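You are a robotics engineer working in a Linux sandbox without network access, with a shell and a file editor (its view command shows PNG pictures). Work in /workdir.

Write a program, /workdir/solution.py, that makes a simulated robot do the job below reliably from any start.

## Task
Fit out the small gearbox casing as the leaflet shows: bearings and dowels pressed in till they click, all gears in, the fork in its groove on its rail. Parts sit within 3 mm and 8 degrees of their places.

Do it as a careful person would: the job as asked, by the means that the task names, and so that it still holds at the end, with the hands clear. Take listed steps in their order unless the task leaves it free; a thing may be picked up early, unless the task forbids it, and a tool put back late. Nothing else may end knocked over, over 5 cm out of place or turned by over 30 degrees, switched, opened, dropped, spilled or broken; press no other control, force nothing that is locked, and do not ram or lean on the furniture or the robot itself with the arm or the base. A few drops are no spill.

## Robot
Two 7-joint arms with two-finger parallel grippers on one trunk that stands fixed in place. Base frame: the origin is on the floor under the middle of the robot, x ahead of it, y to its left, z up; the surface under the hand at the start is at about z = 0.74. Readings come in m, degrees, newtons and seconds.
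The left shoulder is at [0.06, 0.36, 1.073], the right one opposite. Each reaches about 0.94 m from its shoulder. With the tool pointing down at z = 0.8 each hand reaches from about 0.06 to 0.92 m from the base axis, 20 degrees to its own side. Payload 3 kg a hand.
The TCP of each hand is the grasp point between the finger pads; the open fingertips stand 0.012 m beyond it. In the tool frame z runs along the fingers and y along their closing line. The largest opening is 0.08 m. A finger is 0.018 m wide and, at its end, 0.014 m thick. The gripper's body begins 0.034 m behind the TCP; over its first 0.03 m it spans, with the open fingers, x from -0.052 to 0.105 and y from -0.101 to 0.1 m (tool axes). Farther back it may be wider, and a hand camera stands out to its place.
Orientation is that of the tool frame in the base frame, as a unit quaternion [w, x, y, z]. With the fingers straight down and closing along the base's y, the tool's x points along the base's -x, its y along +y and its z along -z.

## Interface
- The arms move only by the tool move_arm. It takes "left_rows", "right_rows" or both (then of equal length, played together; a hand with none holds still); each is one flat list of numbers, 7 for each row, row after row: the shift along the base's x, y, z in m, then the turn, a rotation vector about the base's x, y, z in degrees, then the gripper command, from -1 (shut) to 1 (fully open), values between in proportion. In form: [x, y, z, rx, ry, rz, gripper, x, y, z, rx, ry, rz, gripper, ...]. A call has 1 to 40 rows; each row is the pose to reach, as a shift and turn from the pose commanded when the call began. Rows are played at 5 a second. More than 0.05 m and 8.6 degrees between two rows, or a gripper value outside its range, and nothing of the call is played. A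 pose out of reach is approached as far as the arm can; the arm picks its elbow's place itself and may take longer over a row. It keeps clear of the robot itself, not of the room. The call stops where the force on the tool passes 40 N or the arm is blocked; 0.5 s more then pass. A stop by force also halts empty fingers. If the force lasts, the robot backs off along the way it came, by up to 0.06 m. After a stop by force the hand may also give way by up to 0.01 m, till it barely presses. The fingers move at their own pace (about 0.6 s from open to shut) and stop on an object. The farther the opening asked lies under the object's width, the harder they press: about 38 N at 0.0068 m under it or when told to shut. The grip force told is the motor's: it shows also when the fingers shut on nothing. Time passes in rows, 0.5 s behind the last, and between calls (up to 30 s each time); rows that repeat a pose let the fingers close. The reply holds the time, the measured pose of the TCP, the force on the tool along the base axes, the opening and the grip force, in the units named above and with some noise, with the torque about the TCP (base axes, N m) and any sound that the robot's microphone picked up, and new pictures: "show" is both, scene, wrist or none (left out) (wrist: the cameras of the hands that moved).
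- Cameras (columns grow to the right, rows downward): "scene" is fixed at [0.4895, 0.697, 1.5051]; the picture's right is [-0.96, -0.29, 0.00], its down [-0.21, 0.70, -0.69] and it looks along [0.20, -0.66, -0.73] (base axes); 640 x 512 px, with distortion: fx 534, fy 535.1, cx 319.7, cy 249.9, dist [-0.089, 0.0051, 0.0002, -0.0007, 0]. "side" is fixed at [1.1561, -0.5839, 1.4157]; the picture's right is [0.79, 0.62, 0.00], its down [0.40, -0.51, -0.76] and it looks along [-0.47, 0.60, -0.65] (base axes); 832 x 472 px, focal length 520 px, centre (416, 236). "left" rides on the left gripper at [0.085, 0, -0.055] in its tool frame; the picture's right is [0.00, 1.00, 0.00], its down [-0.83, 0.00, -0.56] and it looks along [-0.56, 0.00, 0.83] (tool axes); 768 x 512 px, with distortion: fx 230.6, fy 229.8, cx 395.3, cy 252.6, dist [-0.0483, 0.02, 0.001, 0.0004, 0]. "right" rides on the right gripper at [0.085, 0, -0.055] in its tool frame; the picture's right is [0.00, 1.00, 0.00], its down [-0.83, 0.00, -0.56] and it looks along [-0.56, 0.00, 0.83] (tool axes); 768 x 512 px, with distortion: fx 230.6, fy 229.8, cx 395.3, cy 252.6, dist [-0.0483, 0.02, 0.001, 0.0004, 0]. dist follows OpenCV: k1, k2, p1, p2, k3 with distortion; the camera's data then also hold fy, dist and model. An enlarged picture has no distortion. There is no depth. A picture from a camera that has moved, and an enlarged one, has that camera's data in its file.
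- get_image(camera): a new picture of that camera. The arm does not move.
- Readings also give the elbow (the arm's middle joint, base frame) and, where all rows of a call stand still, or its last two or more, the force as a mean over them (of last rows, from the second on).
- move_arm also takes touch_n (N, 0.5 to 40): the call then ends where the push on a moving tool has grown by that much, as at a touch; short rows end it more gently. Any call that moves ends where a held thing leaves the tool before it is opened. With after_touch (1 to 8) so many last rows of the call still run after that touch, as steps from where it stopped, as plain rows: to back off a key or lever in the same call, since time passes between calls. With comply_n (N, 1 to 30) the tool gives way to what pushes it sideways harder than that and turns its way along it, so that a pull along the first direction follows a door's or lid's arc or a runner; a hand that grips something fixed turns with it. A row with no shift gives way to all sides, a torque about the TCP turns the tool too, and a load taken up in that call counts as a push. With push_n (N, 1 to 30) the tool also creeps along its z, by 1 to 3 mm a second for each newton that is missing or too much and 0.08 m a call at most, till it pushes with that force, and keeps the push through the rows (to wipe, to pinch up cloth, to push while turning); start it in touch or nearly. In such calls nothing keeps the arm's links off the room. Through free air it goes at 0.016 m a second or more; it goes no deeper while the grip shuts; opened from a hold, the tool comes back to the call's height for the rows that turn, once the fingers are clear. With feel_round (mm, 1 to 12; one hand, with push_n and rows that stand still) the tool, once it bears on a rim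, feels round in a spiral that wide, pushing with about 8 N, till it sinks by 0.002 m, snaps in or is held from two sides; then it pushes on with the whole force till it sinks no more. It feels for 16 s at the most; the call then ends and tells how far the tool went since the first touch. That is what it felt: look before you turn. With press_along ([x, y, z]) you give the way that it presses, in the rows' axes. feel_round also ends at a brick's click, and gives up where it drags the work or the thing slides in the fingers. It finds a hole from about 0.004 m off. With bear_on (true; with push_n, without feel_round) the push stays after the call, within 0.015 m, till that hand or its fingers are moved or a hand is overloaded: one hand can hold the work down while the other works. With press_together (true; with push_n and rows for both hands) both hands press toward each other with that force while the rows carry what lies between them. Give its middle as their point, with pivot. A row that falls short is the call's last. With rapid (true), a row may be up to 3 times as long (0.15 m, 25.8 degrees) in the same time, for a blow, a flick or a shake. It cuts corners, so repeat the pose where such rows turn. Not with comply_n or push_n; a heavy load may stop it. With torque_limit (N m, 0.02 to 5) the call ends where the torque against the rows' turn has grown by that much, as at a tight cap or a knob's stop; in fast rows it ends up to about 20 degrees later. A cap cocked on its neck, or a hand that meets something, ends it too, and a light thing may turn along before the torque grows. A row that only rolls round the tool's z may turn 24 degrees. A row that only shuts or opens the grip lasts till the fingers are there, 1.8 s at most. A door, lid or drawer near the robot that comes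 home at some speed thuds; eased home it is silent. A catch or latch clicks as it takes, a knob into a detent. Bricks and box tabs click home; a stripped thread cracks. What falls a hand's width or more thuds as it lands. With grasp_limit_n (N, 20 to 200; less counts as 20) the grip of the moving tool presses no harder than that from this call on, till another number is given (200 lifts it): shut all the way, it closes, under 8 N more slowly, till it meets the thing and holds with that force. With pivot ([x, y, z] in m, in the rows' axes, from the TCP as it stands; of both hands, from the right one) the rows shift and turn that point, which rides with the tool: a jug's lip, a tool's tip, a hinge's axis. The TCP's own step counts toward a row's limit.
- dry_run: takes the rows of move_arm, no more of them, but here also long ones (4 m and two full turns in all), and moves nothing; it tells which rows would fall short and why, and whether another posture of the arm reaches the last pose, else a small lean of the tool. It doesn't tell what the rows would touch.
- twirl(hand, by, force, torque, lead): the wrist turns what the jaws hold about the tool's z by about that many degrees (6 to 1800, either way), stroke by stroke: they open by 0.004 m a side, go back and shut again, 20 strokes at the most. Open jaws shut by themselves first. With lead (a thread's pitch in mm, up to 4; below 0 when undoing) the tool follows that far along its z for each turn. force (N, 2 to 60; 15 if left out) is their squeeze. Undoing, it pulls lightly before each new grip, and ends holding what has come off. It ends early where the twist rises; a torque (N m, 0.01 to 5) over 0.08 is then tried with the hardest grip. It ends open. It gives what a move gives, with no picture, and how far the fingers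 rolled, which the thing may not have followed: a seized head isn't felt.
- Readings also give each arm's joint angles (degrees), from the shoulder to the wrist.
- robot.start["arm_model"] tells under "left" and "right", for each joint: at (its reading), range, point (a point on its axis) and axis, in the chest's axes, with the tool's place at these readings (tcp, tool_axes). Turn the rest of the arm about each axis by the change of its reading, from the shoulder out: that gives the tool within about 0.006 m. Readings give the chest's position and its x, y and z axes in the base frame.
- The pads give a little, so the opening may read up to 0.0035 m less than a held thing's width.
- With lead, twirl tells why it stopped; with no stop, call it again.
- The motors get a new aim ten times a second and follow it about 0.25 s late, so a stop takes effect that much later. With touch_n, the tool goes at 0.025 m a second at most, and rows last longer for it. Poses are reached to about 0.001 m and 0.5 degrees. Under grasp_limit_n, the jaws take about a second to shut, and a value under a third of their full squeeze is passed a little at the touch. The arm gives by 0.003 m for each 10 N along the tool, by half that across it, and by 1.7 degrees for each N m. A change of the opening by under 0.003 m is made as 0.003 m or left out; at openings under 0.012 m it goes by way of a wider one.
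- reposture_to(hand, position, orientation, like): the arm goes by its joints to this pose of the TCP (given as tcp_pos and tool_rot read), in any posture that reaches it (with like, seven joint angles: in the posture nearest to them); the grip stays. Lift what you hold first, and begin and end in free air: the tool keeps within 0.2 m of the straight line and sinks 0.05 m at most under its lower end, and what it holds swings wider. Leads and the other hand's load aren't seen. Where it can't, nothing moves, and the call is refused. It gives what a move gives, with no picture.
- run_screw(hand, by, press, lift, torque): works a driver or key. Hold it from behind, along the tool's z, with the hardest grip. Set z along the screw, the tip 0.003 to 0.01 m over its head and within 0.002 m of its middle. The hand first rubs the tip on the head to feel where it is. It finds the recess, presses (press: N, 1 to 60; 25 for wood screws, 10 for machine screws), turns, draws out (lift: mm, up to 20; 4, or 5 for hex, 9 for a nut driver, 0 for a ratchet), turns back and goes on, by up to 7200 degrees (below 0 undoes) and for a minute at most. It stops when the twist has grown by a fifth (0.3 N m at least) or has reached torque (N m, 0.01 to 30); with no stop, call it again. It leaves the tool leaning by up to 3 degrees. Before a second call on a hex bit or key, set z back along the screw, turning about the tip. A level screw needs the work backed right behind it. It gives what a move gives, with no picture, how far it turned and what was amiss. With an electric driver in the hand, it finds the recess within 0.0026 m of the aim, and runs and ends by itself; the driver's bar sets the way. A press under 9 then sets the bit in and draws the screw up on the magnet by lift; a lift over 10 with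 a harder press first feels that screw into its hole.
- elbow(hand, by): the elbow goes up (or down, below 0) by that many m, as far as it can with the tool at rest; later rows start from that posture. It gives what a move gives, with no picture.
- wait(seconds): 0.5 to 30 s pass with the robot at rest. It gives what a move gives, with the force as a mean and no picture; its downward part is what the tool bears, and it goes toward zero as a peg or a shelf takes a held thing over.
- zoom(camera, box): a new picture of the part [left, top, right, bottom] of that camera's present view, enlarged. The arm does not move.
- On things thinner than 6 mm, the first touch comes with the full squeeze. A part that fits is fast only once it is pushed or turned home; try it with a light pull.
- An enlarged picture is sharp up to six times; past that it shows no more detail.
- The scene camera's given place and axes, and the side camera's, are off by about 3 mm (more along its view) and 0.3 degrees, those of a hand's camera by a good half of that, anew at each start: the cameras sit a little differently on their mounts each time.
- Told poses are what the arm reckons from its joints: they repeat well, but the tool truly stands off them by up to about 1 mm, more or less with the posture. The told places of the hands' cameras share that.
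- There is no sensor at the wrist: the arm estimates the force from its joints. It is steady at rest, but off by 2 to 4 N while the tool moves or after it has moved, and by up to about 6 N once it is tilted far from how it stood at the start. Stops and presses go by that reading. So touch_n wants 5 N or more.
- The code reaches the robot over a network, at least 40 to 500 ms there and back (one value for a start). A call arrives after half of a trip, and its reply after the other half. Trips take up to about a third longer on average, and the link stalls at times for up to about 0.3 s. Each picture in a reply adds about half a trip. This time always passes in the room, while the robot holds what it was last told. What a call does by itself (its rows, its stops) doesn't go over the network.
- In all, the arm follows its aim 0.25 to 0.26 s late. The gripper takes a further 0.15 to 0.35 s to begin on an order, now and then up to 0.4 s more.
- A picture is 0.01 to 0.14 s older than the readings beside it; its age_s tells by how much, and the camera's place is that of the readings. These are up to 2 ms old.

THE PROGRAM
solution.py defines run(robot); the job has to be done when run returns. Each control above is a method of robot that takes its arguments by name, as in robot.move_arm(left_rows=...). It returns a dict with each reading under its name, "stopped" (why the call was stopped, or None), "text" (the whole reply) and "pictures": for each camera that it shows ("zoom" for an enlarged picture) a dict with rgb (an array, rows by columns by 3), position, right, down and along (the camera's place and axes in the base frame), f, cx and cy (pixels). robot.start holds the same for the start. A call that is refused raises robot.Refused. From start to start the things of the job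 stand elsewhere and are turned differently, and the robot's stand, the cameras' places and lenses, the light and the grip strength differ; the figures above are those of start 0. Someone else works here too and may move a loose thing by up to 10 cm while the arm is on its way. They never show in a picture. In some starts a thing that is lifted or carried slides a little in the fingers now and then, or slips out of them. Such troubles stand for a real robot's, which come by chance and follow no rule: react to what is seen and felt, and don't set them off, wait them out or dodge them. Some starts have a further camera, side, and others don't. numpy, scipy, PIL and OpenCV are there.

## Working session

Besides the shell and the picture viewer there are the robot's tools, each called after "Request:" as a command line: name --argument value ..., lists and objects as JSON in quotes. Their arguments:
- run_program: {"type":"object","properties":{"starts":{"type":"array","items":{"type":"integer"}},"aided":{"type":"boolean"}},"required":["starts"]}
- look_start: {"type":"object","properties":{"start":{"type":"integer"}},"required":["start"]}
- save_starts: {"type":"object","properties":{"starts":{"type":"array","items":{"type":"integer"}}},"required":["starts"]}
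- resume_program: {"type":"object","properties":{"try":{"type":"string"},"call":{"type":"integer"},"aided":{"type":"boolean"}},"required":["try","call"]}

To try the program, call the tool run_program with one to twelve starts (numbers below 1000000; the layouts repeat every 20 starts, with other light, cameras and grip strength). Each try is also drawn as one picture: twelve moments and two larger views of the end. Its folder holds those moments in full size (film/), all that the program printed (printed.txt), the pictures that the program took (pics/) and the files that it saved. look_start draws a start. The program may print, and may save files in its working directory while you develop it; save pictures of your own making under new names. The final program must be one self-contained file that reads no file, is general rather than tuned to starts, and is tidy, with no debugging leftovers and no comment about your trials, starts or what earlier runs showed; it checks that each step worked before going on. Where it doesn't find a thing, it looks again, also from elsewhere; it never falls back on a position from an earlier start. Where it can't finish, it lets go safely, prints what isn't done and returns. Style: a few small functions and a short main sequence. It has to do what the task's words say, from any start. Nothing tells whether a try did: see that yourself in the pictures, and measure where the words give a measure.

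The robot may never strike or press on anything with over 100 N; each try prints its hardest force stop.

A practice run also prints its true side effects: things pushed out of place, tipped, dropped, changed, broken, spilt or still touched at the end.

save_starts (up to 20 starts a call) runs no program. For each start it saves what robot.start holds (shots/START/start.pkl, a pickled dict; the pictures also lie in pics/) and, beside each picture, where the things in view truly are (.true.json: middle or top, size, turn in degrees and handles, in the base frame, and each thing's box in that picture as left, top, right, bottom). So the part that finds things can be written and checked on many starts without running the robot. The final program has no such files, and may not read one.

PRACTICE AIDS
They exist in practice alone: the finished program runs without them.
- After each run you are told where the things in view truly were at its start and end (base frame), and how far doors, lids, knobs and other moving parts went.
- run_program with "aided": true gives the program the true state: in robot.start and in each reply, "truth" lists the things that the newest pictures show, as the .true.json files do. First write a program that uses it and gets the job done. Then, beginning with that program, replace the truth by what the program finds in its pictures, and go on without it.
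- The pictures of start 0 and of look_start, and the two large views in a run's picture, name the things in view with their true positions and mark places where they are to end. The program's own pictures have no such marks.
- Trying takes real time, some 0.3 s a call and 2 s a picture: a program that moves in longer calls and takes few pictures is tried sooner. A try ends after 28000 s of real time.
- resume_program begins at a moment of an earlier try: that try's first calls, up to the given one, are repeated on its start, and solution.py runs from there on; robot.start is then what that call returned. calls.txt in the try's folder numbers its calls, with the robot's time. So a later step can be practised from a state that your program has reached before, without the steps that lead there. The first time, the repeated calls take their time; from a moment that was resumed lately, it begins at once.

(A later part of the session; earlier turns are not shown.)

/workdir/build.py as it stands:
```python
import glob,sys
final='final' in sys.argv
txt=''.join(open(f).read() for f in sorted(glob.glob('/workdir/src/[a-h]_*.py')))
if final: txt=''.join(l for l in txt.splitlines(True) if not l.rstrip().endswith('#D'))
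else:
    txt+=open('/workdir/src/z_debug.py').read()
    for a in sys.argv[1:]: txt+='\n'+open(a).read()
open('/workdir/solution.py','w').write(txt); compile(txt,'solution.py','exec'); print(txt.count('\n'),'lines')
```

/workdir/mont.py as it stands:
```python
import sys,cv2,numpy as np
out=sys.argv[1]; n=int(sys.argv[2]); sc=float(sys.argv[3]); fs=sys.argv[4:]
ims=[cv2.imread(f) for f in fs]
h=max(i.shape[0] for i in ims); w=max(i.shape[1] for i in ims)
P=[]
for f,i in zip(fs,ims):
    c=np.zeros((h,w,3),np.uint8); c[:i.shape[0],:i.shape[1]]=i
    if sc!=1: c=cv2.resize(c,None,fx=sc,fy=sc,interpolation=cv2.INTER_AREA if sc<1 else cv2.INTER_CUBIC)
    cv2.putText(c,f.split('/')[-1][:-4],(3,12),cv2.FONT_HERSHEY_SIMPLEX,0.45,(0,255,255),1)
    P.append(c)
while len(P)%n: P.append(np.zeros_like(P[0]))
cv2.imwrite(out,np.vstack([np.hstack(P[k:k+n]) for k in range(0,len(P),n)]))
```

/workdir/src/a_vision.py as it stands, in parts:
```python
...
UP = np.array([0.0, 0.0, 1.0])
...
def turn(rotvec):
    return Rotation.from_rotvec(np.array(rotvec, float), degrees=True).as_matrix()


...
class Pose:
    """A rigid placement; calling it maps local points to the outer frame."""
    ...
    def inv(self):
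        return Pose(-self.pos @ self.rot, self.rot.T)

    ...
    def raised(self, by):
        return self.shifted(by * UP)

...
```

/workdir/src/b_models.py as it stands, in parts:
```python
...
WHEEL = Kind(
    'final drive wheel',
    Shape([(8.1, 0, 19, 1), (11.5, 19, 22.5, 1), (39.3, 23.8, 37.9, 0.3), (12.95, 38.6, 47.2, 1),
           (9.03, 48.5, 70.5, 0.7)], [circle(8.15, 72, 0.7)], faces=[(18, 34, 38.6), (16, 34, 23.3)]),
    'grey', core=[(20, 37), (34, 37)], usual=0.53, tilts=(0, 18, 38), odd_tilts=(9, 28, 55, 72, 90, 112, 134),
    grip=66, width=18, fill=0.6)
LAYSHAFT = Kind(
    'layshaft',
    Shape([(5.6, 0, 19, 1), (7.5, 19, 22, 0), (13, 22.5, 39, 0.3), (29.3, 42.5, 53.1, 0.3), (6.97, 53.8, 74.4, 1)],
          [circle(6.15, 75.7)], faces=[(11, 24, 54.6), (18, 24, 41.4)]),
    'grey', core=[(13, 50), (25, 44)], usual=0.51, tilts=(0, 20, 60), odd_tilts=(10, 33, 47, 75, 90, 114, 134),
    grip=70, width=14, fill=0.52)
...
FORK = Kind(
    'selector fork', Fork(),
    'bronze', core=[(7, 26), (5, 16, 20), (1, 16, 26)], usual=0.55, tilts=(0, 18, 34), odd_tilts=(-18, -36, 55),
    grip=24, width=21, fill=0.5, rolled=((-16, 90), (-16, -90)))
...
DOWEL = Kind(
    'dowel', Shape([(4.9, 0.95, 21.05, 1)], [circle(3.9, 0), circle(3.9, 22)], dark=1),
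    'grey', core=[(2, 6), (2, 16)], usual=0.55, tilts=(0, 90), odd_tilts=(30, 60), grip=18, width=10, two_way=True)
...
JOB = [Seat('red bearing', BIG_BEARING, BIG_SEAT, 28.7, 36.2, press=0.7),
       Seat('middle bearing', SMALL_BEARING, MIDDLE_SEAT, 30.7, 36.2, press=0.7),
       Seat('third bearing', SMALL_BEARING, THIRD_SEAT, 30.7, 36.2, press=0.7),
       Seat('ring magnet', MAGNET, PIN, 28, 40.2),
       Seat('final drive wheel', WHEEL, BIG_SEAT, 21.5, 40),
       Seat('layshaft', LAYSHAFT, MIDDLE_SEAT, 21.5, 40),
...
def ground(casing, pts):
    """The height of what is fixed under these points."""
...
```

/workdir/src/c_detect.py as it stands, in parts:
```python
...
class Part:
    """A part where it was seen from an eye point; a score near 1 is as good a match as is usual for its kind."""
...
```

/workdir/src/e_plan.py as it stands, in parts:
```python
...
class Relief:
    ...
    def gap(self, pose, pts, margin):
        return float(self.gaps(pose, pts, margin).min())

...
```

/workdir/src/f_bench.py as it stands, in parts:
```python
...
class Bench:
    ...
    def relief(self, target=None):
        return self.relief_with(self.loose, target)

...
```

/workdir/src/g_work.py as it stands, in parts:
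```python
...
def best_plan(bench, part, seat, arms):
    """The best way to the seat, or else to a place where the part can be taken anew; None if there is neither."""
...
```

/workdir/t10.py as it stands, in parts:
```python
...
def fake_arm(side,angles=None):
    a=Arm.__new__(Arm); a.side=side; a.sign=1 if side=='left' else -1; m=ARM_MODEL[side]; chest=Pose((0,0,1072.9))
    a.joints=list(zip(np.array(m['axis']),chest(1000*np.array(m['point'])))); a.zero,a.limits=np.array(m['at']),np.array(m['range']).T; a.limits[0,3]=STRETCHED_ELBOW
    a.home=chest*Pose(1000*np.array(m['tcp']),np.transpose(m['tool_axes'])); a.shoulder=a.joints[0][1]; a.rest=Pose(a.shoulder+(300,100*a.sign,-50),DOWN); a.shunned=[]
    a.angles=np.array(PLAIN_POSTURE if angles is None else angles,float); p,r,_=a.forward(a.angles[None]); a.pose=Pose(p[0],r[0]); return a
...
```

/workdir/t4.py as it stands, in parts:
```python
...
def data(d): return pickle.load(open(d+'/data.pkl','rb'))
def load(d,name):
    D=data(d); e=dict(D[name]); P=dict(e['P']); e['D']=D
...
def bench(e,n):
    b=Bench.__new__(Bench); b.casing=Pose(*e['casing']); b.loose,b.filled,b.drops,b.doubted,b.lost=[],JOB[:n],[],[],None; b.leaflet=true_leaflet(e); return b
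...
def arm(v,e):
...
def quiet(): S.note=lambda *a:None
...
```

```bash
cd /workdir; cat t4.py; echo ------; cat t10.py; echo -----; cat x6.py; cat src/d_arm.py
```

```text
import os,sys,glob,pickle,time,cv2,numpy as np
sys.path.insert(0,'/workdir'); os.chdir('/tmp'); import solution as S; os.chdir('/workdir')
from solution import *
cv2.setNumThreads(1)
S.note=lambda *a: print('   ',*map(S.fmt,a)); S.show=S.compare=S.show_parts=lambda *a:None
import functools
@functools.lru_cache(4)
def data(d): return pickle.load(open(d+'/data.pkl','rb'))
def load(d,name):
    D=data(d); e=dict(D[name]); P=dict(e['P']); e['D']=D
    P['rgb']=cv2.imread(sorted(glob.glob(d+'/pics/*_zoom.png'),key=lambda f:int(os.path.basename(f).split('_')[0]))[e['z']-1])[:,:,::-1].copy(); v=View(P); v.eye=e['eye']; return v,e
def true_leaflet(e):
    T=[t for x in [e]+list(e['D'].values()) for t in x['truth'] if 'leaf' in t['name']]
    if not T: return Pose(*e['casing'])*Pose((150,-65,0))
    T=T[0]; return Pose(np.array(T['centre'])*1000*(1,1,0)+740*UP,turn((T['yaw']+90)*UP))*Pose((-97.5,0,0))
def bench(e,n):
    b=Bench.__new__(Bench); b.casing=Pose(*e['casing']); b.loose,b.filled,b.drops,b.doubted,b.lost=[],JOB[:n],[],[],None; b.leaflet=true_leaflet(e); return b
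class A: pass
def arm(v,e):
    a=A(); a.pose=v.tool; a.width=min(e.get('width',[80])); a.look=lambda *x,**k:v; a.plan=None; return a
def quiet(): S.note=lambda *a:None
def pics(d,tag,seat=None):
    n=0; out=[]
    for l in open(d+'/log.txt'):
        if '=====' in l: n=[s.name for s in JOB].index(l.split('===== ')[1].strip())
        if ' pic ' in l and '_'+tag in l and seat in (None,n): out.append((l.split()[2],n))
    return out
------
from t4 import *
exec(open('x3.py').read().split('\n')[0])
def fake_arm(side,angles=None):
    a=Arm.__new__(Arm); a.side=side; a.sign=1 if side=='left' else -1; m=ARM_MODEL[side]; chest=Pose((0,0,1072.9))
    a.joints=list(zip(np.array(m['axis']),chest(1000*np.array(m['point'])))); a.zero,a.limits=np.array(m['at']),np.array(m['range']).T; a.limits[0,3]=STRETCHED_ELBOW
    a.home=chest*Pose(1000*np.array(m['tcp']),np.transpose(m['tool_axes'])); a.shoulder=a.joints[0][1]; a.rest=Pose(a.shoulder+(300,100*a.sign,-50),DOWN); a.shunned=[]
    a.angles=np.array(PLAIN_POSTURE if angles is None else angles,float); p,r,_=a.forward(a.angles[None]); a.pose=Pose(p[0],r[0]); return a
def why(b,part,seat,arms):
    ways=list(pinches(b.relief(part),part)); relief=Relief(b.casing,[o for o in b.loose if o is not part]+b.fitted)
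    print('pinches',len(ways),'min',min(w[0] for w in ways) if ways else None)
    for a in arms:
        for cost,pick,hold,angles in picks(a,ways):
            pl=list(places(relief,b.casing,seat,hold))
            if not pl: print(a.side,'pick %.1f'%cost,a.coords(pick).round(),'contact',contact(part.kind,hold),'no places'); continue
            goals=[b.casing*h*hold.inv() for _,h in pl]; st,an=a.rehearse(goals,starts=[pick]*len(goals),angles=angles)
            o=np.argsort(st+[c for c,_ in pl])[:2]
            print(a.side,'pick %.1f'%cost,a.coords(pick).round()[3:],'contact',contact(part.kind,hold),len(pl),[('%.1f+%.1f'%(pl[i][0],st[i]),a.coords(goals[i])[3:].round().tolist(),an[i].round().astype(int).tolist()) for i in o])
if __name__=='__main__':
    d='runs/026_start121'; v,e=load(d,'d089_seen'); b=bench(e,11); b.loose=b.parts_in(v,v.ground_point((384,256),760),140); p=b.loose[0]
    print(p.pose.pos,p.pose.heading,p.pose.tilt)
    why(b,p,JOB[11],[fake_arm('left'),fake_arm('right')])
-----
ARM_MODEL = {'left': {'at': [7.79, -14.97, 7.98, 131.19, 2.27, 63.68, 14.53], 'range': [[-164.0, 164.0], [-99.0, 99.0], [-164.0, 164.0], [6.0, 174.0], [-164.0, 164.0], [-33.0, 179.0], [-209.0, 119.0]], 'point': [[0.06, 0.36, 0.0], [0.06, 0.36, 0.0], [-0.0209, 0.3711, 0.3053], [0.0558, 0.349, 0.3264], [0.4236, 0.2506, 0.2298], [0.4236, 0.2506, 0.2298], [0.5087, 0.2287, 0.1228]], 'axis': [[0.0, 0.0, -1.0], [0.1355, 0.9908, 0.0], [0.2559, -0.035, -0.9661], [0.267, 0.963, 0.0359], [-0.8677, 0.2241, 0.4438], [0.2502, 0.9682, 0.0004], [0.0003, -0.0005, 1.0]], 'slides': [False, False, False, False, False, False, False], 'tcp': [0.5087, 0.2287, 0.0228], 'tool_axes': [[-1.0, -0.0007, 0.0003], [-0.0007, 1.0, 0.0005], [-0.0003, 0.0005, -1.0]]}, 'right': {'at': [12.68, 0.42, 6.17, 129.34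, -0.07, 50.22, 18.85], 'range': [[-164.0, 164.0], [-99.0, 99.0], [-164.0, 164.0], [6.0, 174.0], [-164.0, 164.0], [-33.0, 179.0], [-209.0, 119.0]], 'point': [[0.06, -0.36, 0.0], [0.06, -0.36, 0.0], [0.0623, -0.3595, 0.316], [0.1403, -0.3328, 0.3154], [0.4696, -0.2202, 0.1332], [0.4696, -0.2202, 0.1332], [0.5529, -0.1917, 0.0262]], 'axis': [[0.0, 0.0, 1.0], [-0.2196, 0.9756, 0.0], [0.0072, 0.0016, 1.0], [-0.3232, 0.9463, 0.0008], [0.7273, 0.2489, -0.6396], [-0.324, 0.9461, -0.0002], [0.0004, -0.0001, -1.0]], 'slides': [False, False, False, False, False, False, False], 'tcp': [0.5529, -0.1917, -0.0738], 'tool_axes': [[-1.0, -0.0009, -0.0004], [-0.0009, 1.0, -0.0001], [0.0004, -0.0001, -1.0]]}}
def run(robot):
    robot.start.setdefault('arm_model', ARM_MODEL)
    bench = Bench(robot); watch(bench, robot)
    bench.filled = JOB[:11]
    for arm in bench.arms:
        arm.opening = 80; arm.go(arm.pose.raised(60), arm.rest)
    bench.lost = DOWEL
    bench.start()
    bench.drops = [bench.part_in(JOB[11])]
    print(fit_seat(bench, JOB[11]))
    finish(bench)


DOWN = np.diag([-1.0, 1, -1])
ZOOM_WIDE, ZOOM_FINGERS = (175, 28, 615, 321), (245, 250, 545, 450)
PLAIN_POSTURE = [-18, -40, 0, 162, 0, 58, -18]
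JOINT_MARGINS = [(35, 25, 35, 42, 35, 35, 35), (35, 25, 35, 12, 35, 35, 35)]
STRETCHED_ELBOW = 24
# Edges of a fully open finger's pad, in the tool frame, and their dark sides.
PAD_EDGES = [((8.25, 49.75, 7.68), (8.34, 49.71, -4.73), -1), ((7.12, 48.39, -5.64), (-8.31, 48.32, -5.69), -1),
             ((-9.4, 47.31, -5.32), (-9.06, 40.38, -5.28), -1), ((8.2, 47.74, 10.01), (8.13, 39.44, 9.81), 1)]


def tool_rot(coords):
    """The tool's axes from the last three of: x, y, z, lean about x and y, and yaw."""
    coords = np.asarray(coords, float)
    return turn(coords[..., 3:] * (1, 1, 0)) @ turn(coords[..., 5:] * UP) @ DOWN


class Ear:
    """Tells whether a press fit has clicked home, and how many have popped loose without clicking again."""

    def __init__(self):
        self.clicked, self.loosened = False, 0

    def listen(self, reply):
        for sound in re.findall('snap|click|pop', ' '.join(re.findall('heard:.*', reply['text']))):
            self.clicked = sound != 'pop'
            self.loosened = max(0, self.loosened + (-1 if self.clicked else 1))


class Arm:
    """One arm: its readings, motions, camera, and how comfortably it reaches a pose."""

    def __init__(self, robot, side, ear):
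        self.robot, self.side, self.sign, self.ear = robot, side, 1 if side == 'left' else -1, ear
        model = robot.start['arm_model'][side]
        chest = Pose(1000 * np.array(robot.start['chest position']), np.transpose(robot.start['chest axes']))
        self.joints = list(zip(np.array(model['axis']) @ chest.rot.T, chest(1000 * np.array(model['point']))))
        self.zero, self.limits = np.array(model['at']), np.array(model['range']).T
        self.limits[0, 3] = STRETCHED_ELBOW
        self.home = chest * Pose(1000 * np.array(model['tcp']), np.transpose(model['tool_axes']))
        self.shoulder = self.joints[0][1]
        self.rest = Pose(self.shoulder + (300, 100 * self.sign, -50), DOWN)
        self.lens = robot.get_image(camera=side)['pictures'][side]
        self.biases = [View(self.lens).tool.pos - 1000 * np.array(robot.start[side + '_tcp_pos'])]
        self.eye_fix, self.opening, self.plan, self.shunned = np.zeros(3), 80.0, None, []
        self.read(robot.start)

    def read(self, reply, aim=None):
        """Takes in the readings. They are coarser than the arm's moves, so an aim that they bear out is kept."""
        own = {name.removeprefix(self.side + '_'): value for name, value in reply.items()}
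        self.told, self.angles, self.force = 1000 * np.array(own['tcp_pos']), own['joint angles'], own['ft_force']
        self.width, self.squeeze = 1000 * own['grip_width'], own['grasp_force']
        self.pose = Pose(self.told + np.median(self.biases[-9:], 0),
                         Rotation.from_quat(np.roll(own['tool_rot'], -1)).as_matrix())
        if aim and np.linalg.norm(aim.pos - self.pose.pos) < 1 and not reply['stopped']:
            self.pose.pos = aim.pos
        if aim and aim.angle_to(self.pose) < 1.3:
            self.pose.rot = aim.rot
        if aim and 'out of reach' in reply['text']:
            self.shunned.append(aim)
        self.ear.listen(reply)
        self.reply = reply  #D

    def coords(self, pose):
        """Position, lean and yaw of a tool pose, with the yaw counted within the wrist's range."""
        across = np.cross(-UP, pose.axis)
        lean = unit(across) * np.degrees(np.arctan2(np.linalg.norm(across), -pose.axis[2]))
        yaw = Pose(rot=turn(-lean) @ pose.rot @ DOWN).yaw
        middle = self.middle_yaw(pose.pos)
        return np.array([*pose.pos, *lean[:2], middle + (yaw - middle + 180) % 360 - 180])

    def middle_yaw(self, pos):
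        out = pos - self.shoulder
        return np.degrees(np.arctan2(out[..., 1], out[..., 0])) - 45 * self.sign

    def forward(self, angles):
        """The TCP, the tool's axes and the Jacobian for each row of joint angles."""
        rot, pos, axes, points = np.tile(np.eye(3), (len(angles), 1, 1)), np.zeros(3), [], []
        for (axis, point), angle in zip(self.joints, (angles - self.zero).T):
            axes.append(rot @ axis)
            points.append(rot @ point + pos)
            rot = rot @ turn(np.outer(angle, axis))
            pos = points[-1] - rot @ point
        tcp = rot @ self.home.pos + pos
        return tcp, rot @ self.home.rot, np.dstack([np.cross(axes, tcp - points) / 300, axes]).transpose(1, 2, 0)

    def rehearse(self, goals, height=TABLE_Z + 180, starts=None, angles=None):
        """Works out the way up to a height, across and down to each goal, with the joints moving as little as may be.

        Gives each way's strain, which is 0 where the joints keep well off their limits and far over 1 out of reach, and
        the joint angles at its end.
        """
        first, last = np.broadcast_arrays(*(np.array([self.coords(p) for p in poses])
                                            for poses in (starts or [self.pose], goals)))
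        angles = np.zeros((len(last), 7)) + (self.angles if angles is None else angles)
        up, across = (c + np.outer(np.maximum(height - c[:, 2], 0), np.eye(6)[2]) for c in (first, last))
        legs = (first, up, 4), (up, across, 19), (across, last, 5), (last, last, 3)
        nearness = []
        for aims in np.concatenate([np.linspace(*leg)[1:] for leg in legs]):
            tcp, rot, jacobian = self.forward(angles)
            twist = Rotation.from_matrix(tool_rot(aims) @ rot.swapaxes(1, 2)).as_rotvec()
            error = np.c_[(aims[:, :3] - tcp) / 300, twist]
            square = jacobian @ jacobian.swapaxes(1, 2) + 0.001 * np.eye(6)
            step = jacobian.swapaxes(1, 2) @ np.linalg.solve(square, error[..., None])
            angles = np.clip(angles + np.degrees(step[..., 0]), *self.limits)
            nearness.append(1 - (np.abs(angles[:, None] - self.limits) / JOINT_MARGINS).min((1, 2)))
        wound = np.abs(last[:, 5] - self.middle_yaw(last[:, :3])) / 35 - 3.9
        flipping = np.clip(np.abs(angles[:, 4]) / 45 - 1, 0, 2) * (angles[:, 5] < 25)
        strain = 6 * np.clip(np.max([nearness[-1], 2 * np.max(nearness[3:], 0) - 1, wound], 0), 0, 2) ** 3
        strain += 2 * flipping + 300 * np.clip(np.linalg.norm(error, axis=1) - 0.005, 0, 1)
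        for pose in self.shunned:
            strain += np.linalg.norm((last - self.coords(pose)) / (90, 90, 90, 15, 15, 45), axis=1) < 1
        return strain, angles

    def strain(self, pose):
        return self.rehearse([pose])[0][0]

    def effort(self, pose):
        """A small cost for the way to a pose."""
        change = self.coords(pose) - self.coords(self.pose)
        return np.linalg.norm(change[:3]) / 1500 + np.linalg.norm(change[3:]) / 400

    def way(self, start, end, step):
        """The poses after start up to end, at most a step and 7 degrees apart."""
        first, change = self.coords(start), self.coords(end) - self.coords(start)
        count = int(np.ceil(max(np.linalg.norm(change[:3]) / step, np.linalg.norm(change[3:]) / 7, 1)))
        return [Pose(c[:3], tool_rot(c)) for c in first + np.outer(np.arange(1, count + 1) / count, change)]

    def path(self, stops, step):
        return [pose for start, end in zip((self.pose, *stops), stops) for pose in self.way(start, end, step)]

    def play(self, poses, **options):
        """Plays one row for each pose; tells whether it ran to the end."""
        shifts = [(p.pos - self.pose.pos) / 1000 for p in poses]
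        turns = Rotation.from_matrix([p.rot @ self.pose.rot.T for p in poses]).as_rotvec(degrees=True)
        rows = np.c_[shifts, turns, np.full(len(poses), np.clip(self.opening / 40 - 1, -1, 1))]
        reply = self.robot.move_arm(**{self.side + '_rows': rows.ravel().tolist()}, **options)
        self.read(reply, poses[-1])
        log_play(self, poses, options)  #D
        return not reply['stopped']

    def move(self, *stops, step=40, **options):
        """Goes through these poses and comes to rest; tells whether nothing stopped it."""
        poses = self.path(stops, step) + [stops[-1]]
        return all(self.play(self.way(self.pose, poses[i], 45) + poses[i + 1:i + 18], **options)
                   for i in range(0, len(poses), 18))

    def at(self, pose, slack):
        return np.linalg.norm(pose.pos - self.pose.pos) < slack and self.pose.angle_to(pose) < slack

    def go(self, *stops, step=40):
        """Goes through these poses and takes out what error is left at the last."""
        if not self.move(*stops, step=step):
            raise Trouble('the hand was stopped on its way')
        if not self.at(stops[-1], 1) and not (self.move(stops[-1], step=10) and self.at(stops[-1], 4)):
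            raise Trouble('the hand did not get where it was to go')

    def twisted(self):
        return abs(self.angles[2]) > 60

    def untwist(self):
        """Takes up a plain posture at the rest pose, if there is a way to it."""
        orientation = np.roll(Rotation.from_matrix(self.rest.rot).as_quat(), 1).tolist()
        with contextlib.suppress(self.robot.Refused):
            self.read(self.robot.reposture_to(hand=self.side, position=(self.rest.pos / 1000).tolist(),
                                              orientation=orientation, like=PLAIN_POSTURE))
        note('untwisted', self.side, self.angles)  #D

    def lower(self, pose, step=2, touch=12):
        """Goes slowly till it is there or meets something; tells whether it got there."""
        free = self.force
        for _ in range(4):
            before = self.pose
            if self.move(pose, step=step, touch_n=touch) or self.at(before, 1.5) or self.let_slip():
                break
            if np.linalg.norm(np.subtract(self.force, free)) > 8:
                break
        return self.at(pose, 1.5)

    def push_down(self, force, rows=10, wiggle=0):
        """Presses down with that force, while the tool goes round a circle of that radius."""
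        ring = [self.pose.shifted(wiggle * turn(a * UP)[0]) for a in np.linspace(0, 360, rows - 2)]
        self.play(ring + [self.pose] * 2, push_n=float(force), press_along=[0, 0, -1])

    def let_slip(self):
        return self.plan is not None and self.width < 3

    def set_opening(self, opening):
        """Opens or shuts the fingers and waits till they are there."""
        self.opening = opening
        for _ in range(3):
            self.play([self.pose] * 2)
            if abs(self.width - opening) < 2.5 or opening == 0 and self.squeeze > 15:
                break

    def picture(self, box):
        reply = self.robot.zoom(camera=self.side, box=[float(v) for v in box])
        self.ear.listen(reply)
        view = View(reply['pictures']['zoom'], self.eye_fix)
        self.pose = view.tool
        self.biases.append(view.tool.pos - self.told)
        return view

    def look(self, pts, margin=8):
        """An enlarged picture that takes in these points."""
        seen = (self.pose.inv()(pts) - CAMERA_AT) @ CAMERA_AXES.T
        depth = np.maximum(seen[:, 2:], 10)
        uv = (self.lens['cx'], self.lens['cy']) + self.lens['f'] * seen[:, :2] / depth
        pad, size = self.lens['f'] * margin / depth.mean(), np.array(self.lens['rgb'].shape[1::-1])
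        half = np.array([1.5, 1]) * np.clip(((np.ptp(uv, axis=0) / 2 + pad) / (1.5, 1)).max(), 43, 170)
        middle = np.clip((uv.min(0) + uv.max(0)) / 2, half, size - half)
        return self.picture((*(middle - half), *(middle + half)))

    def calibrate(self):
        """Finds how the camera sits from where it sees the open fingers; tells whether it saw them well."""
        self.eye_fix = np.zeros(3)
        view = self.picture(ZOOM_FINGERS)
        pads = [placed(np.vstack([line(np.multiply(a, (1, k, 1)), np.multiply(b, (1, k, 1)), 1, k * dark, step=1.2)
                                  for a, b, dark in PAD_EDGES]), view.tool) for k in (1, -1)]
        sights = [unit(pad[:, :3].mean(0) - view.eye) for pad in pads]
        shift = np.linalg.lstsq(np.vstack([np.eye(3) - np.outer(s, s) for s in sights]),
                                np.hstack([view.sweep(pad, 6) for pad in pads]), rcond=None)[0]
        for reach in (0.6, 0.4, 0.3, 0.3):
            across, off, clear = view.find_edges(placed(np.vstack(pads), Pose(shift)), reach)
            weight = clear / (1 + (2 * off / reach) ** 2)
            shift += np.linalg.lstsq(across * weight[:, None], off * weight, rcond=None)[0]
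        self.eye_fix = -shift @ view.tool.rot
        note('calib', self.side, self.eye_fix, [w.mean() for w in np.split(weight, 2)])  #D
        return min(w.mean() for w in np.split(weight, 2)) > 0.45
```

```bash
cd /workdir; grep " pic " runs/034_start187/log.txt | sed -n 1,30p; ls runs/034_start187 | head -20; cat src/z_debug.py
```

```text
  672       pic d001_casing call 11
  674       pic d002_leaflet call 13
  678       pic d003_seen call 15
  682       pic d004_casing call 17
  682       pic d005_seen call 17
  686       pic d006_casing call 19
  686       pic d007_seen call 19
  690       pic d008_casing call 21
  690       pic d009_seen call 21
  699       pic d010_seen call 24
  704       pic d011_seen call 27
  714       pic d012_casing call 31
  714       pic d013_seen call 31
  722       pic d014_casing call 34
  722       pic d015_seen call 34
  726       pic d016_close call 36
  732       pic d017_casing call 39
  732       pic d018_seen call 39
  736       pic d019_close call 41
  754       pic d020_casing call 49
  754       pic d021_seen call 49
  757       pic d022_close call 51
  776       pic d023_casing call 59
  776       pic d024_seen call 59
  779       pic d025_close call 61
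  805       pic d026_casing call 72
  805       pic d027_seen call 72
  809       pic d028_casing call 75
  809       pic d029_seen call 75
  819       pic d030_casing call 79
calls.txt
d001_casing.jpg
d002_leaflet.jpg
d003_seen.jpg
d004_casing.jpg
d005_seen.jpg
d006_casing.jpg
d007_seen.jpg
d008_casing.jpg
d009_seen.jpg
d010_seen.jpg
d011_seen.jpg
d012_casing.jpg
d013_seen.jpg
d014_casing.jpg
d015_seen.jpg
d016_close.jpg
d017_casing.jpg
d018_seen.jpg
d019_close.jpg


import pickle, time
DBG = dict(n=0, truth={}, t0=time.process_time(), clock=0)
TRUE_NAME = {'ring magnet': 'ring magnet', 'final drive wheel': 'final drive wheel', 'layshaft': 'two-gear layshaft', 'reverse gear': 'reverse gear', 'drive shaft': 'grooved drive shaft', 'selector fork': 'bronze selector fork', 'selector rail': 'selector rail', 'red bearing': 'red-sealed bearing', 'small bearing': 'small sealed bearing', 'dowel': 'locating dowel'}
LOG = open('log.txt', 'w', buffering=1)
def fmt(x):
    if isinstance(x, (str, bool, np.bool_)) or x is None: return str(x)
    if np.ndim(x): return '(' + ' '.join('%.1f' % v if abs(v) > 5 else '%.2f' % v for v in x) + ')'
    return '%.2f' % x
def note(*a): LOG.write('%5.0f ' % DBG['clock'] + ' '.join(map(fmt, a)) + '\n')
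class Spy:
    def __init__(s, robot): s.robot = robot
    def __getattr__(s, k):
        v = getattr(s.robot, k)
        if k not in ('move_arm', 'zoom'): return v
        def f(**kw):
            r = v(**kw); DBG['clock'] = r.get('clock', DBG['clock']); DBG['calls'] = DBG.get('calls', 0) + 1
            if k == 'zoom': DBG['truth'] = r.get('truth', []); DBG['pic'] = r['pictures']['zoom']; DBG['z'] = DBG.get('z', 0) + 1
            return r
        return f
def watch(bench, robot):
    DBG['bench'] = bench
    for a in bench.arms: a.robot = Spy(robot)
def log_play(arm, poses, options):
    r = arm.reply
    extra = [l[:150] for l in r['text'].split('\n') if not l.startswith(('clock', 'left_', 'right_', 'chest', 'right joints', 'left joints', 'stops so', 'truth', 'it sank'))]
    err = arm.told + np.median(arm.biases[-9:], 0) - poses[-1].pos
    DBG.setdefault('moves', []).append((DBG['clock'], arm.side, [pz(p) for p in poses], arm.angles, list(options)))
    if options or extra or np.abs(err).max() > 1.5:
        note('   mv', arm.side[0], str(len(poses)), ','.join(options), 'at', arm.pose.pos, 'err', err, arm.pose.angle_to(poses[-1]), 'F', r[arm.side + '_ft_force'], 'w', arm.width, 'g', arm.squeeze, 'q', str([round(a) for a in arm.angles]).replace(' ', ''), ' | '.join(extra))
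def overlay(view, E, im=None):
    im = view.rgb.copy() if im is None else im
    for u in view.project(E[:, :3]): cv2.circle(im, tuple((u * 16).astype(int).tolist()), 18, (0, 255, 0), -1, cv2.LINE_AA, 4)
    return im
def keep(tag, im, data):
    DBG['n'] += 1; name = 'd%03d_%s' % (DBG['n'], tag); cv2.imwrite(name + '.jpg', im[:, :, ::-1]); note('      pic', name, 'call', str(DBG['calls'] + 2))
    DBG.setdefault('data', {})[name] = dict(data, P={k: v for k, v in DBG['pic'].items() if k != 'rgb'}, z=DBG['z'], truth=DBG['truth'])
    pickle.dump(DBG['data'], open('data.pkl', 'wb'))
def pz(p): return (p.pos, p.rot)
def show(tag, view, shape, pose, screens):
    b = DBG['bench']
    keep(tag, overlay(view, view.visible(shape, pose, screens)), dict(pose=pz(pose), eye=view.eye, casing=pz(b.casing), width=[a.width for a in b.arms], tools=[pz(a.pose) for a in b.arms], hold=DBG.get('hold')))
def show_parts(bench, view, seen):
    im = view.rgb.copy()
    for p in seen:
        overlay(view, view.visible(p.kind.shape, p.pose)[::2], im); u = view.project(p.middle).astype(int)
        cv2.putText(im, '%s %.2f' % (p.kind.name[:12], p.score), (int(u[0]) - 30, int(u[1]) - 25), 0, 0.45, (255, 255, 0), 1, cv2.LINE_AA)
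    note('seen', '; '.join('%s %.2f %s t%.0f' % (p.kind.name, p.score, fmt(bench.casing.inv()(p.middle)), p.pose.tilt) for p in seen))
    keep('seen', im, dict(eye=view.eye, casing=pz(bench.casing)))
def show_leaflet(bench, pose):
    v = View(DBG['pic']); T = [t for t in DBG['truth'] if 'leaf' in t['name']]
    for t in T:
        P = Pose(np.array(t['centre']) * 1000 * (1, 1, 0) + 740 * UP, turn((t['yaw'] + 90) * UP)) * Pose((-96.5, 0, 0))
        note('leaflet est-true', pose.pos - P.pos, pose.yaw - P.yaw)
    keep('leaflet', overlay(v, pose(Leaflet.border(0))), dict(eye=v.eye, casing=pz(bench.casing)))
def compare(tag, bench, arm, kind, pose):
    c = pose([20, 0, 14] if kind is FORK else [0, 0, round(kind.shape.height + 0.6) / 2])
    T = [t for t in DBG['truth'] if t['name'] == TRUE_NAME[kind.name]]
    low = pose(kind.cloud); low = (low[:, 2] - ground(bench.casing, low)).min()
    msg = ['  ', tag, 'est', c, 'tilt', pose.tilt, 'low', low]
    if T and tag != 'over':
        t = min(T, key=lambda t: np.linalg.norm(np.array(t['centre']) * 1000 - c)); msg += ['est-true', c - np.array(t['centre']) * 1000, 'true tilt', t['tilt']]
    note(*msg)
def note_plan(bench, p):
    if p is None: return note('plan none')
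    place = bench.casing * p.home * p.hold.inv()
    note('plan %.1f %s pick(y%.0f t%.0f) place(y%.0f t%.0f) -> %s contact %.1f' % (p.cost, p.arm.side[0], p.arm.coords(p.pick)[5], 180 - p.pick.tilt, p.arm.coords(place)[5], 180 - place.tilt, p.seat.name, contact(p.seat.kind, p.hold)))
def note_hold(arm, kind, hold, pose, frame, quality):
    d = frame.inv() * pose * (arm.pose * hold).inv() * frame
    DBG['hold'] = (kind.name, pz(hold))
    note('hold', quality / kind.usual, 'shift', d.pos, 'rot', Rotation.from_matrix(d.rot).as_rotvec(degrees=True), 'w', arm.width)
    compare('hand', DBG['bench'], arm, kind, pose)
def verdict(bench):
    a = bench.arms[0]; T = []
    for cam in ('scene', 'left', 'right'): T += a.robot.get_image(camera=cam).get('truth', [])
    if not T: return
    for s in JOB:
        c = (bench.casing * s.pose)([20, 0, 14] if s.kind is FORK else [0, 0, round(s.kind.shape.height + 0.6) / 2]) - s.press * UP
        own = [(np.linalg.norm(np.array(t['centre']) * 1000 - c), t.get('tilt', 0)) for t in T if t['name'] == TRUE_NAME[s.kind.name]]
        e, tilt = min(own + [(999, 0)])
        if e > 3 or 5 < tilt < 175: print('WRONG', s.name, '%.1f' % e, tilt)
def finish(bench):
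    verdict(bench)
    pickle.dump(DBG['moves'], open('moves.pkl', 'wb'))
    print('fitted', len(bench.fitted), 'clock', DBG['clock'], 'cpu %.0f' % (time.process_time() - DBG['t0']), 'calls', DBG['calls'])
```

```bash
cd /workdir; python mont.py m1.png 2 0.8 runs/034_start187/d027_seen.jpg runs/034_start187/d029_seen.jpg runs/034_start187/d031_seen.jpg runs/034_start187/d034_seen.jpg; grep " pic " runs/034_start187/log.txt | sed -n 30,40p
```

```text
  819       pic d030_casing call 79
  819       pic d031_seen call 79
  828       pic d032_casing call 82
  828       pic d033_seen call 82
  838       pic d034_casing call 86
  838       pic d035_seen call 86
  843       pic d036_seen call 89
  859       pic d037_seen call 94
  864       pic d038_seen call 97
  875       pic d039_seen call 101
  878       pic d040_seen call 103[ WARN:0@0.065] global loadsave.cpp:275 findDecoder imread_('runs/034_start187/d034_seen.jpg'): can't open/read file: check file path/integrity
Traceback (most recent call last):
  File "/workdir/mont.py", line 4, in <module>
    h=max(i.shape[0] for i in ims); w=max(i.shape[1] for i in ims)
  File "/workdir/mont.py", line 4, in <genexpr>
    h=max(i.shape[0] for i in ims); w=max(i.shape[1] for i in ims)
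          ^^^^^^^
AttributeError: 'NoneType' object has no attribute 'shape'
```

View /workdir/m1.png

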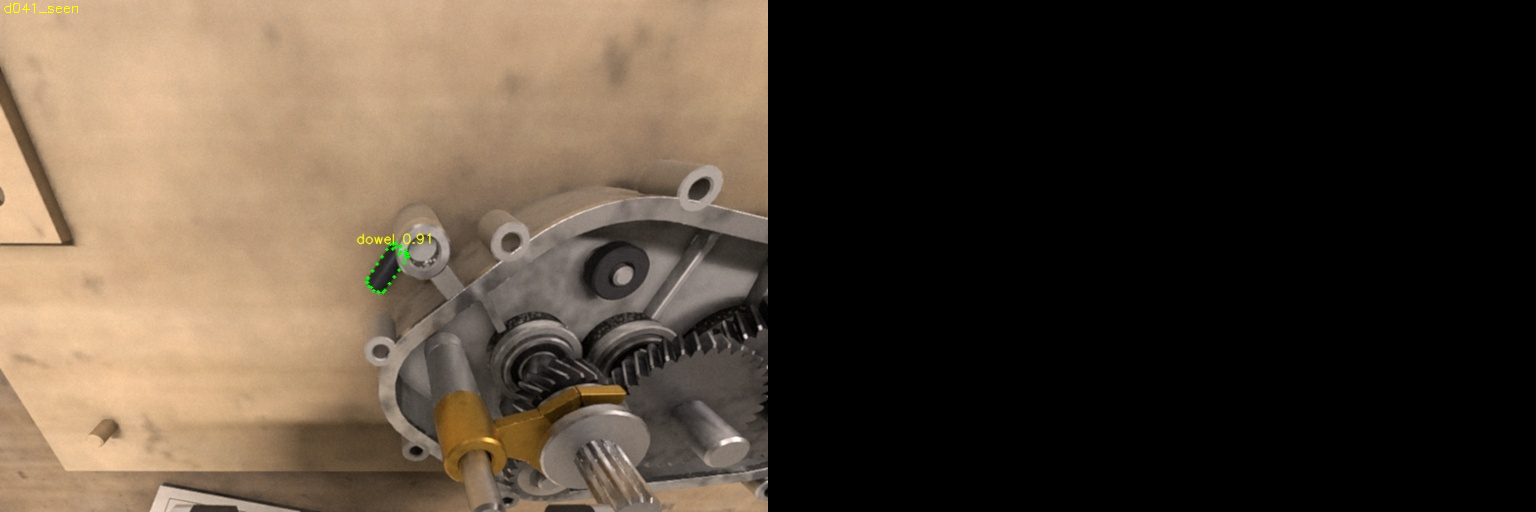

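```bash
cd /workdir; python mont.py m1.png 2 0.8 runs/034_start187/d027_seen.jpg runs/034_start187/d029_seen.jpg runs/034_start187/d031_seen.jpg runs/034_start187/d035_seen.jpg
```

```text
(no output)
```

View /workdir/m1.png

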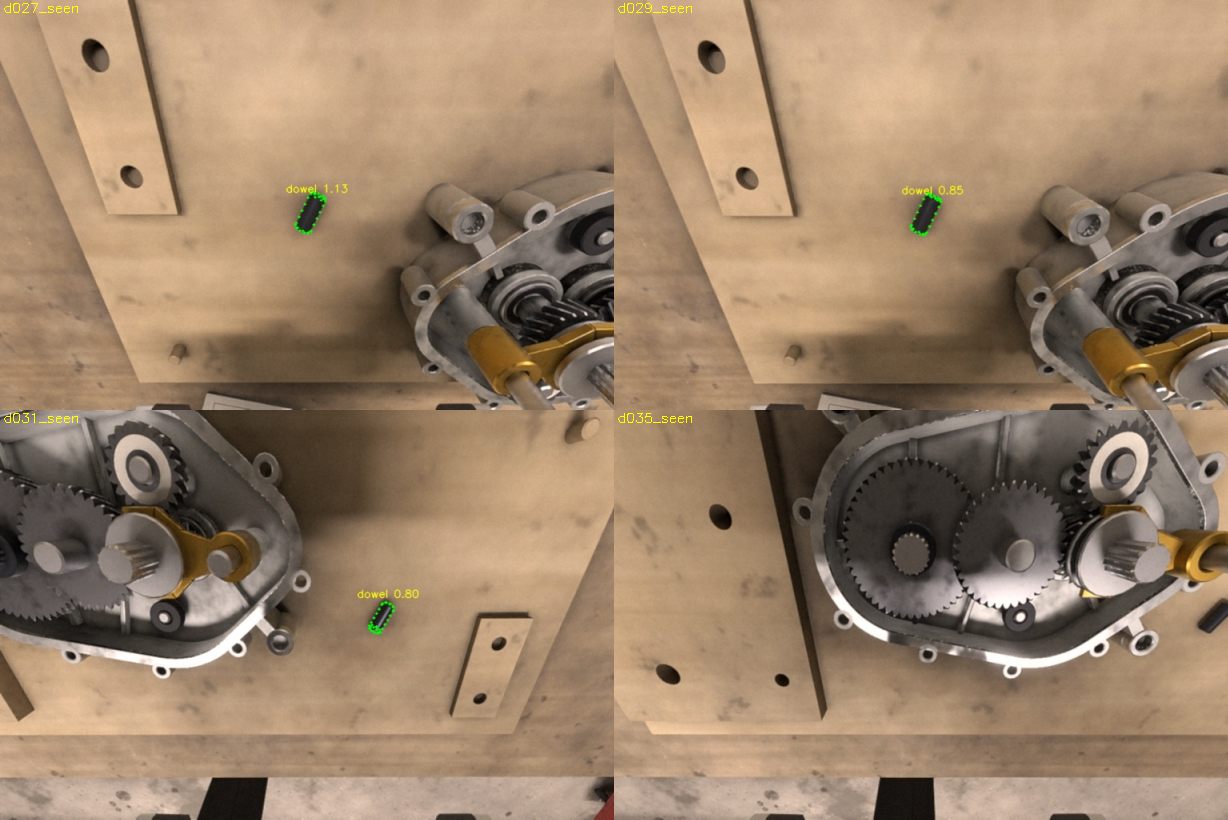

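```bash
cd /workdir; export OMP_NUM_THREADS=1 OPENBLAS_NUM_THREADS=1; python build.py; cat > t20.py <<'E'
from t10 import *
quiet(); S.note_plan=lambda *a:None
d='runs/034_start187'; e=dict(data(d)['d027_seen']); e['D']=data(d)
b=bench(e,11); print(b.casing.pos,b.casing.yaw, (b.casing.inv()*b.leaflet).pos)
arms=[fake_arm('left'),fake_arm('right')]; b.arms=arms
for xy in [(-50,-180),(-110,-190),(30,-200),(-120,-60),(-130,60),(-10,-270)]:
    out=[]
    for h in range(0,180,15):
        p=Part(DOWEL,Pose(b.casing((*xy,17)),turn(h*UP)@turn((0,90,0)))*Pose(-11*UP)); b.loose=[p]
        t=time.time(); pl=best_plan(b,p,JOB[11],arms)
        out.append('  - ' if pl is None else '%3.1f%s'%(pl.cost,pl.arm.side[0]))
    print(xy,' '.join(out),'%.1fs'%(time.time()-t))
p=Part(DOWEL,Pose(b.casing((-50,-180,17)),turn(150*UP)@turn((0,90,0)))*Pose(-11*UP)); b.loose=[p]
E
python t20.py; grep -n "plan\|close\|part est" runs/034_start187/log.txt | sed -n 1,40p | cut -c1-150 | tail -12
```

```text
2044 lines
[674.76785826 -94.16649459 739.86613289] 0.09009557248685139 [ 1.73395759e+02 -7.22316111e+01  1.33867113e-01]
(-50, -180) 3.0r 3.0r 3.0r 3.1r 3.1r 3.2r 3.2r 3.3r 3.3r 3.3r   -  3.4r 0.3s
(-110, -190) 2.9r 3.0r 3.0r 3.1r 3.1r 3.2r 3.2r 3.3r 3.3r 3.1r 3.1r 2.9r 0.6s
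(30, -200) 3.4r 3.4r 3.1r 3.1r 3.2r 3.2r 3.3r 3.3r 3.3r 3.2r 3.1r 3.1r 0.4s
(-120, -60) 3.0r 3.0r 3.1r 3.1r 3.2r 3.2r   -    -  3.7l 3.3l 3.1r 3.1r 0.5s
(-130, 60) 3.1l 3.1r 3.1r 3.2r 3.2r 3.3r 3.4l 3.2l 3.2l 3.2l 3.2l 3.1r 0.5s
(-10, -270) 3.0r 3.0r 3.0r 3.1r 3.1r 3.2r 3.2r 3.3r 3.1r 3.0r 3.0r 3.0r 0.3s
340: 1428 plan 5.4 r pick(y-29 t40) place(y-30 t30) -> near dowel contact 3.5
341: 1432 close wide 0.69
342: 1432 close dowel 1.00 (0.89 0.40 -2.26) 91.06
343: 1432       pic d140_close call 310
344: 1432    part est (626.0 -274.0 754.2) tilt 90.00 low -2.58 est-true (0.96 -0.04 -2.82) true tilt 90.00
345: 1432 plan none
356: 1442 plan none
380: 1507 plan none
489: 1860 plan 4.3 r pick(y13 t22) place(y-15 t10) -> near dowel contact 5.0
490: 1866 close wide 0.24
491: 1866 close dowel 0.27 (0.22 -0.87 -1.21) 29.95
492: 1866       pic d207_close call 457
```

```bash
cd /workdir; export OMP_NUM_THREADS=1 OPENBLAS_NUM_THREADS=1; cat > t21.py <<'E'
from t10 import *
quiet(); S.note_plan=lambda *a:None
rng=np.random.default_rng(int(sys.argv[1]))
E=[]
for d in sorted(glob.glob('runs/031_start*')+glob.glob('runs/030_start*')):
    try: D=pickle.load(open(d+'/data.pkl','rb'))
    except Exception: continue
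    k=[n for n in D if 'seen' in n][3]; e=dict(D[k]); e['D']=D; E.append(bench(e,0))
print([(b.casing.pos[:2].round().tolist(),round(b.casing.yaw)) for b in E])
arms=[fake_arm('left'),fake_arm('right')]
for n in (4,5,7,8,9,10,11):
    seat=JOB[n]; kind=seat.kind
    for rest in kind.rests:
        tilt=Pose(rot=rest).tilt
        if tilt<5 and kind is not FORK or kind is WHEEL and tilt<30 or kind is LAYSHAFT and tilt<30: continue
        bad=[]; N=0
        while N<40:
            b=E[rng.integers(len(E))]; b.filled=JOB[:n]; b.arms=arms; b.loose=[]
            xy=rng.uniform((-200,-340),(110,330)); h=rng.uniform(0,360); rot=turn(h*UP)@rest
            pose=Pose(b.casing((*xy,0))-rot@kind.core.mean(0)*(1,1,0),rot); c=pose(kind.cloud)
            g=ground(b.casing,c)
            if np.ptp(g)>0: continue
            pose=pose.raised((g-c[:,2]).max())
            if b.relief().gap(pose,kind.cloud,8)<-1: continue
            N+=1; p=Part(kind,pose); b.loose=[p]
            pl=best_plan(b,p,seat,arms)
            if pl is None: bad.append((int(xy[0]),int(xy[1]),int(h)))
        print(seat.name,round(tilt),len(bad),'/',N,bad,flush=True)
E
timeout 570 python t21.py 1
```

```text
[([576.0, 54.0], 0), ([675.0, 55.0], 0), ([575.0, 25.0], 0), ([625.0, 55.0], 0), ([675.0, -94.0], 0), ([526.0, 105.0], 0), ([675.0, 104.0], 0), ([626.0, -45.0], 0), ([724.0, 5.0], 0), ([625.0, 55.0], 0), ([625.0, 56.0], 0), ([626.0, 56.0], 0), ([675.0, -95.0], 0), ([726.0, 5.0], 0), ([625.0, -45.0], 0), ([675.0, 56.0], 0), ([676.0, -95.0], 0), ([624.0, 4.0], 0), ([574.0, -95.0], 0), ([626.0, 105.0], 0), ([675.0, 5.0], 0), ([675.0, 76.0], 0), ([524.0, -46.0], 0), ([626.0, 56.0], 0)]
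final drive wheel 38 0 / 40 []
layshaft 60 0 / 40 []
drive shaft 86 2 / 40 [(-111, 50, 289), (57, -219, 40)]
selector fork 0 0 / 40 []
selector fork 18 0 / 40 []
selector fork 34 3 / 40 [(-67, 248, 320), (3, 252, 281), (30, -156, 190)]
selector rail 90 5 / 40 [(-104, 41, 292), (106, -47, 185), (-54, 328, 180), (-152, 206, 273), (108, 107, 121)]
far dowel 90 9 / 40 [(-194, -294, 70), (-89, 18, 112), (-72, -169, 144), (40, -133, 54), (50, -136, 44), (-5, -143, 30), (-109, -235, 182), (-91, 46, 270), (-120, 0, 276)]
near dowel 90 4 / 40 [(-188, -265, 71), (-25, -177, 338), (-7, -182, 351), (-88, -91, 323)]
```

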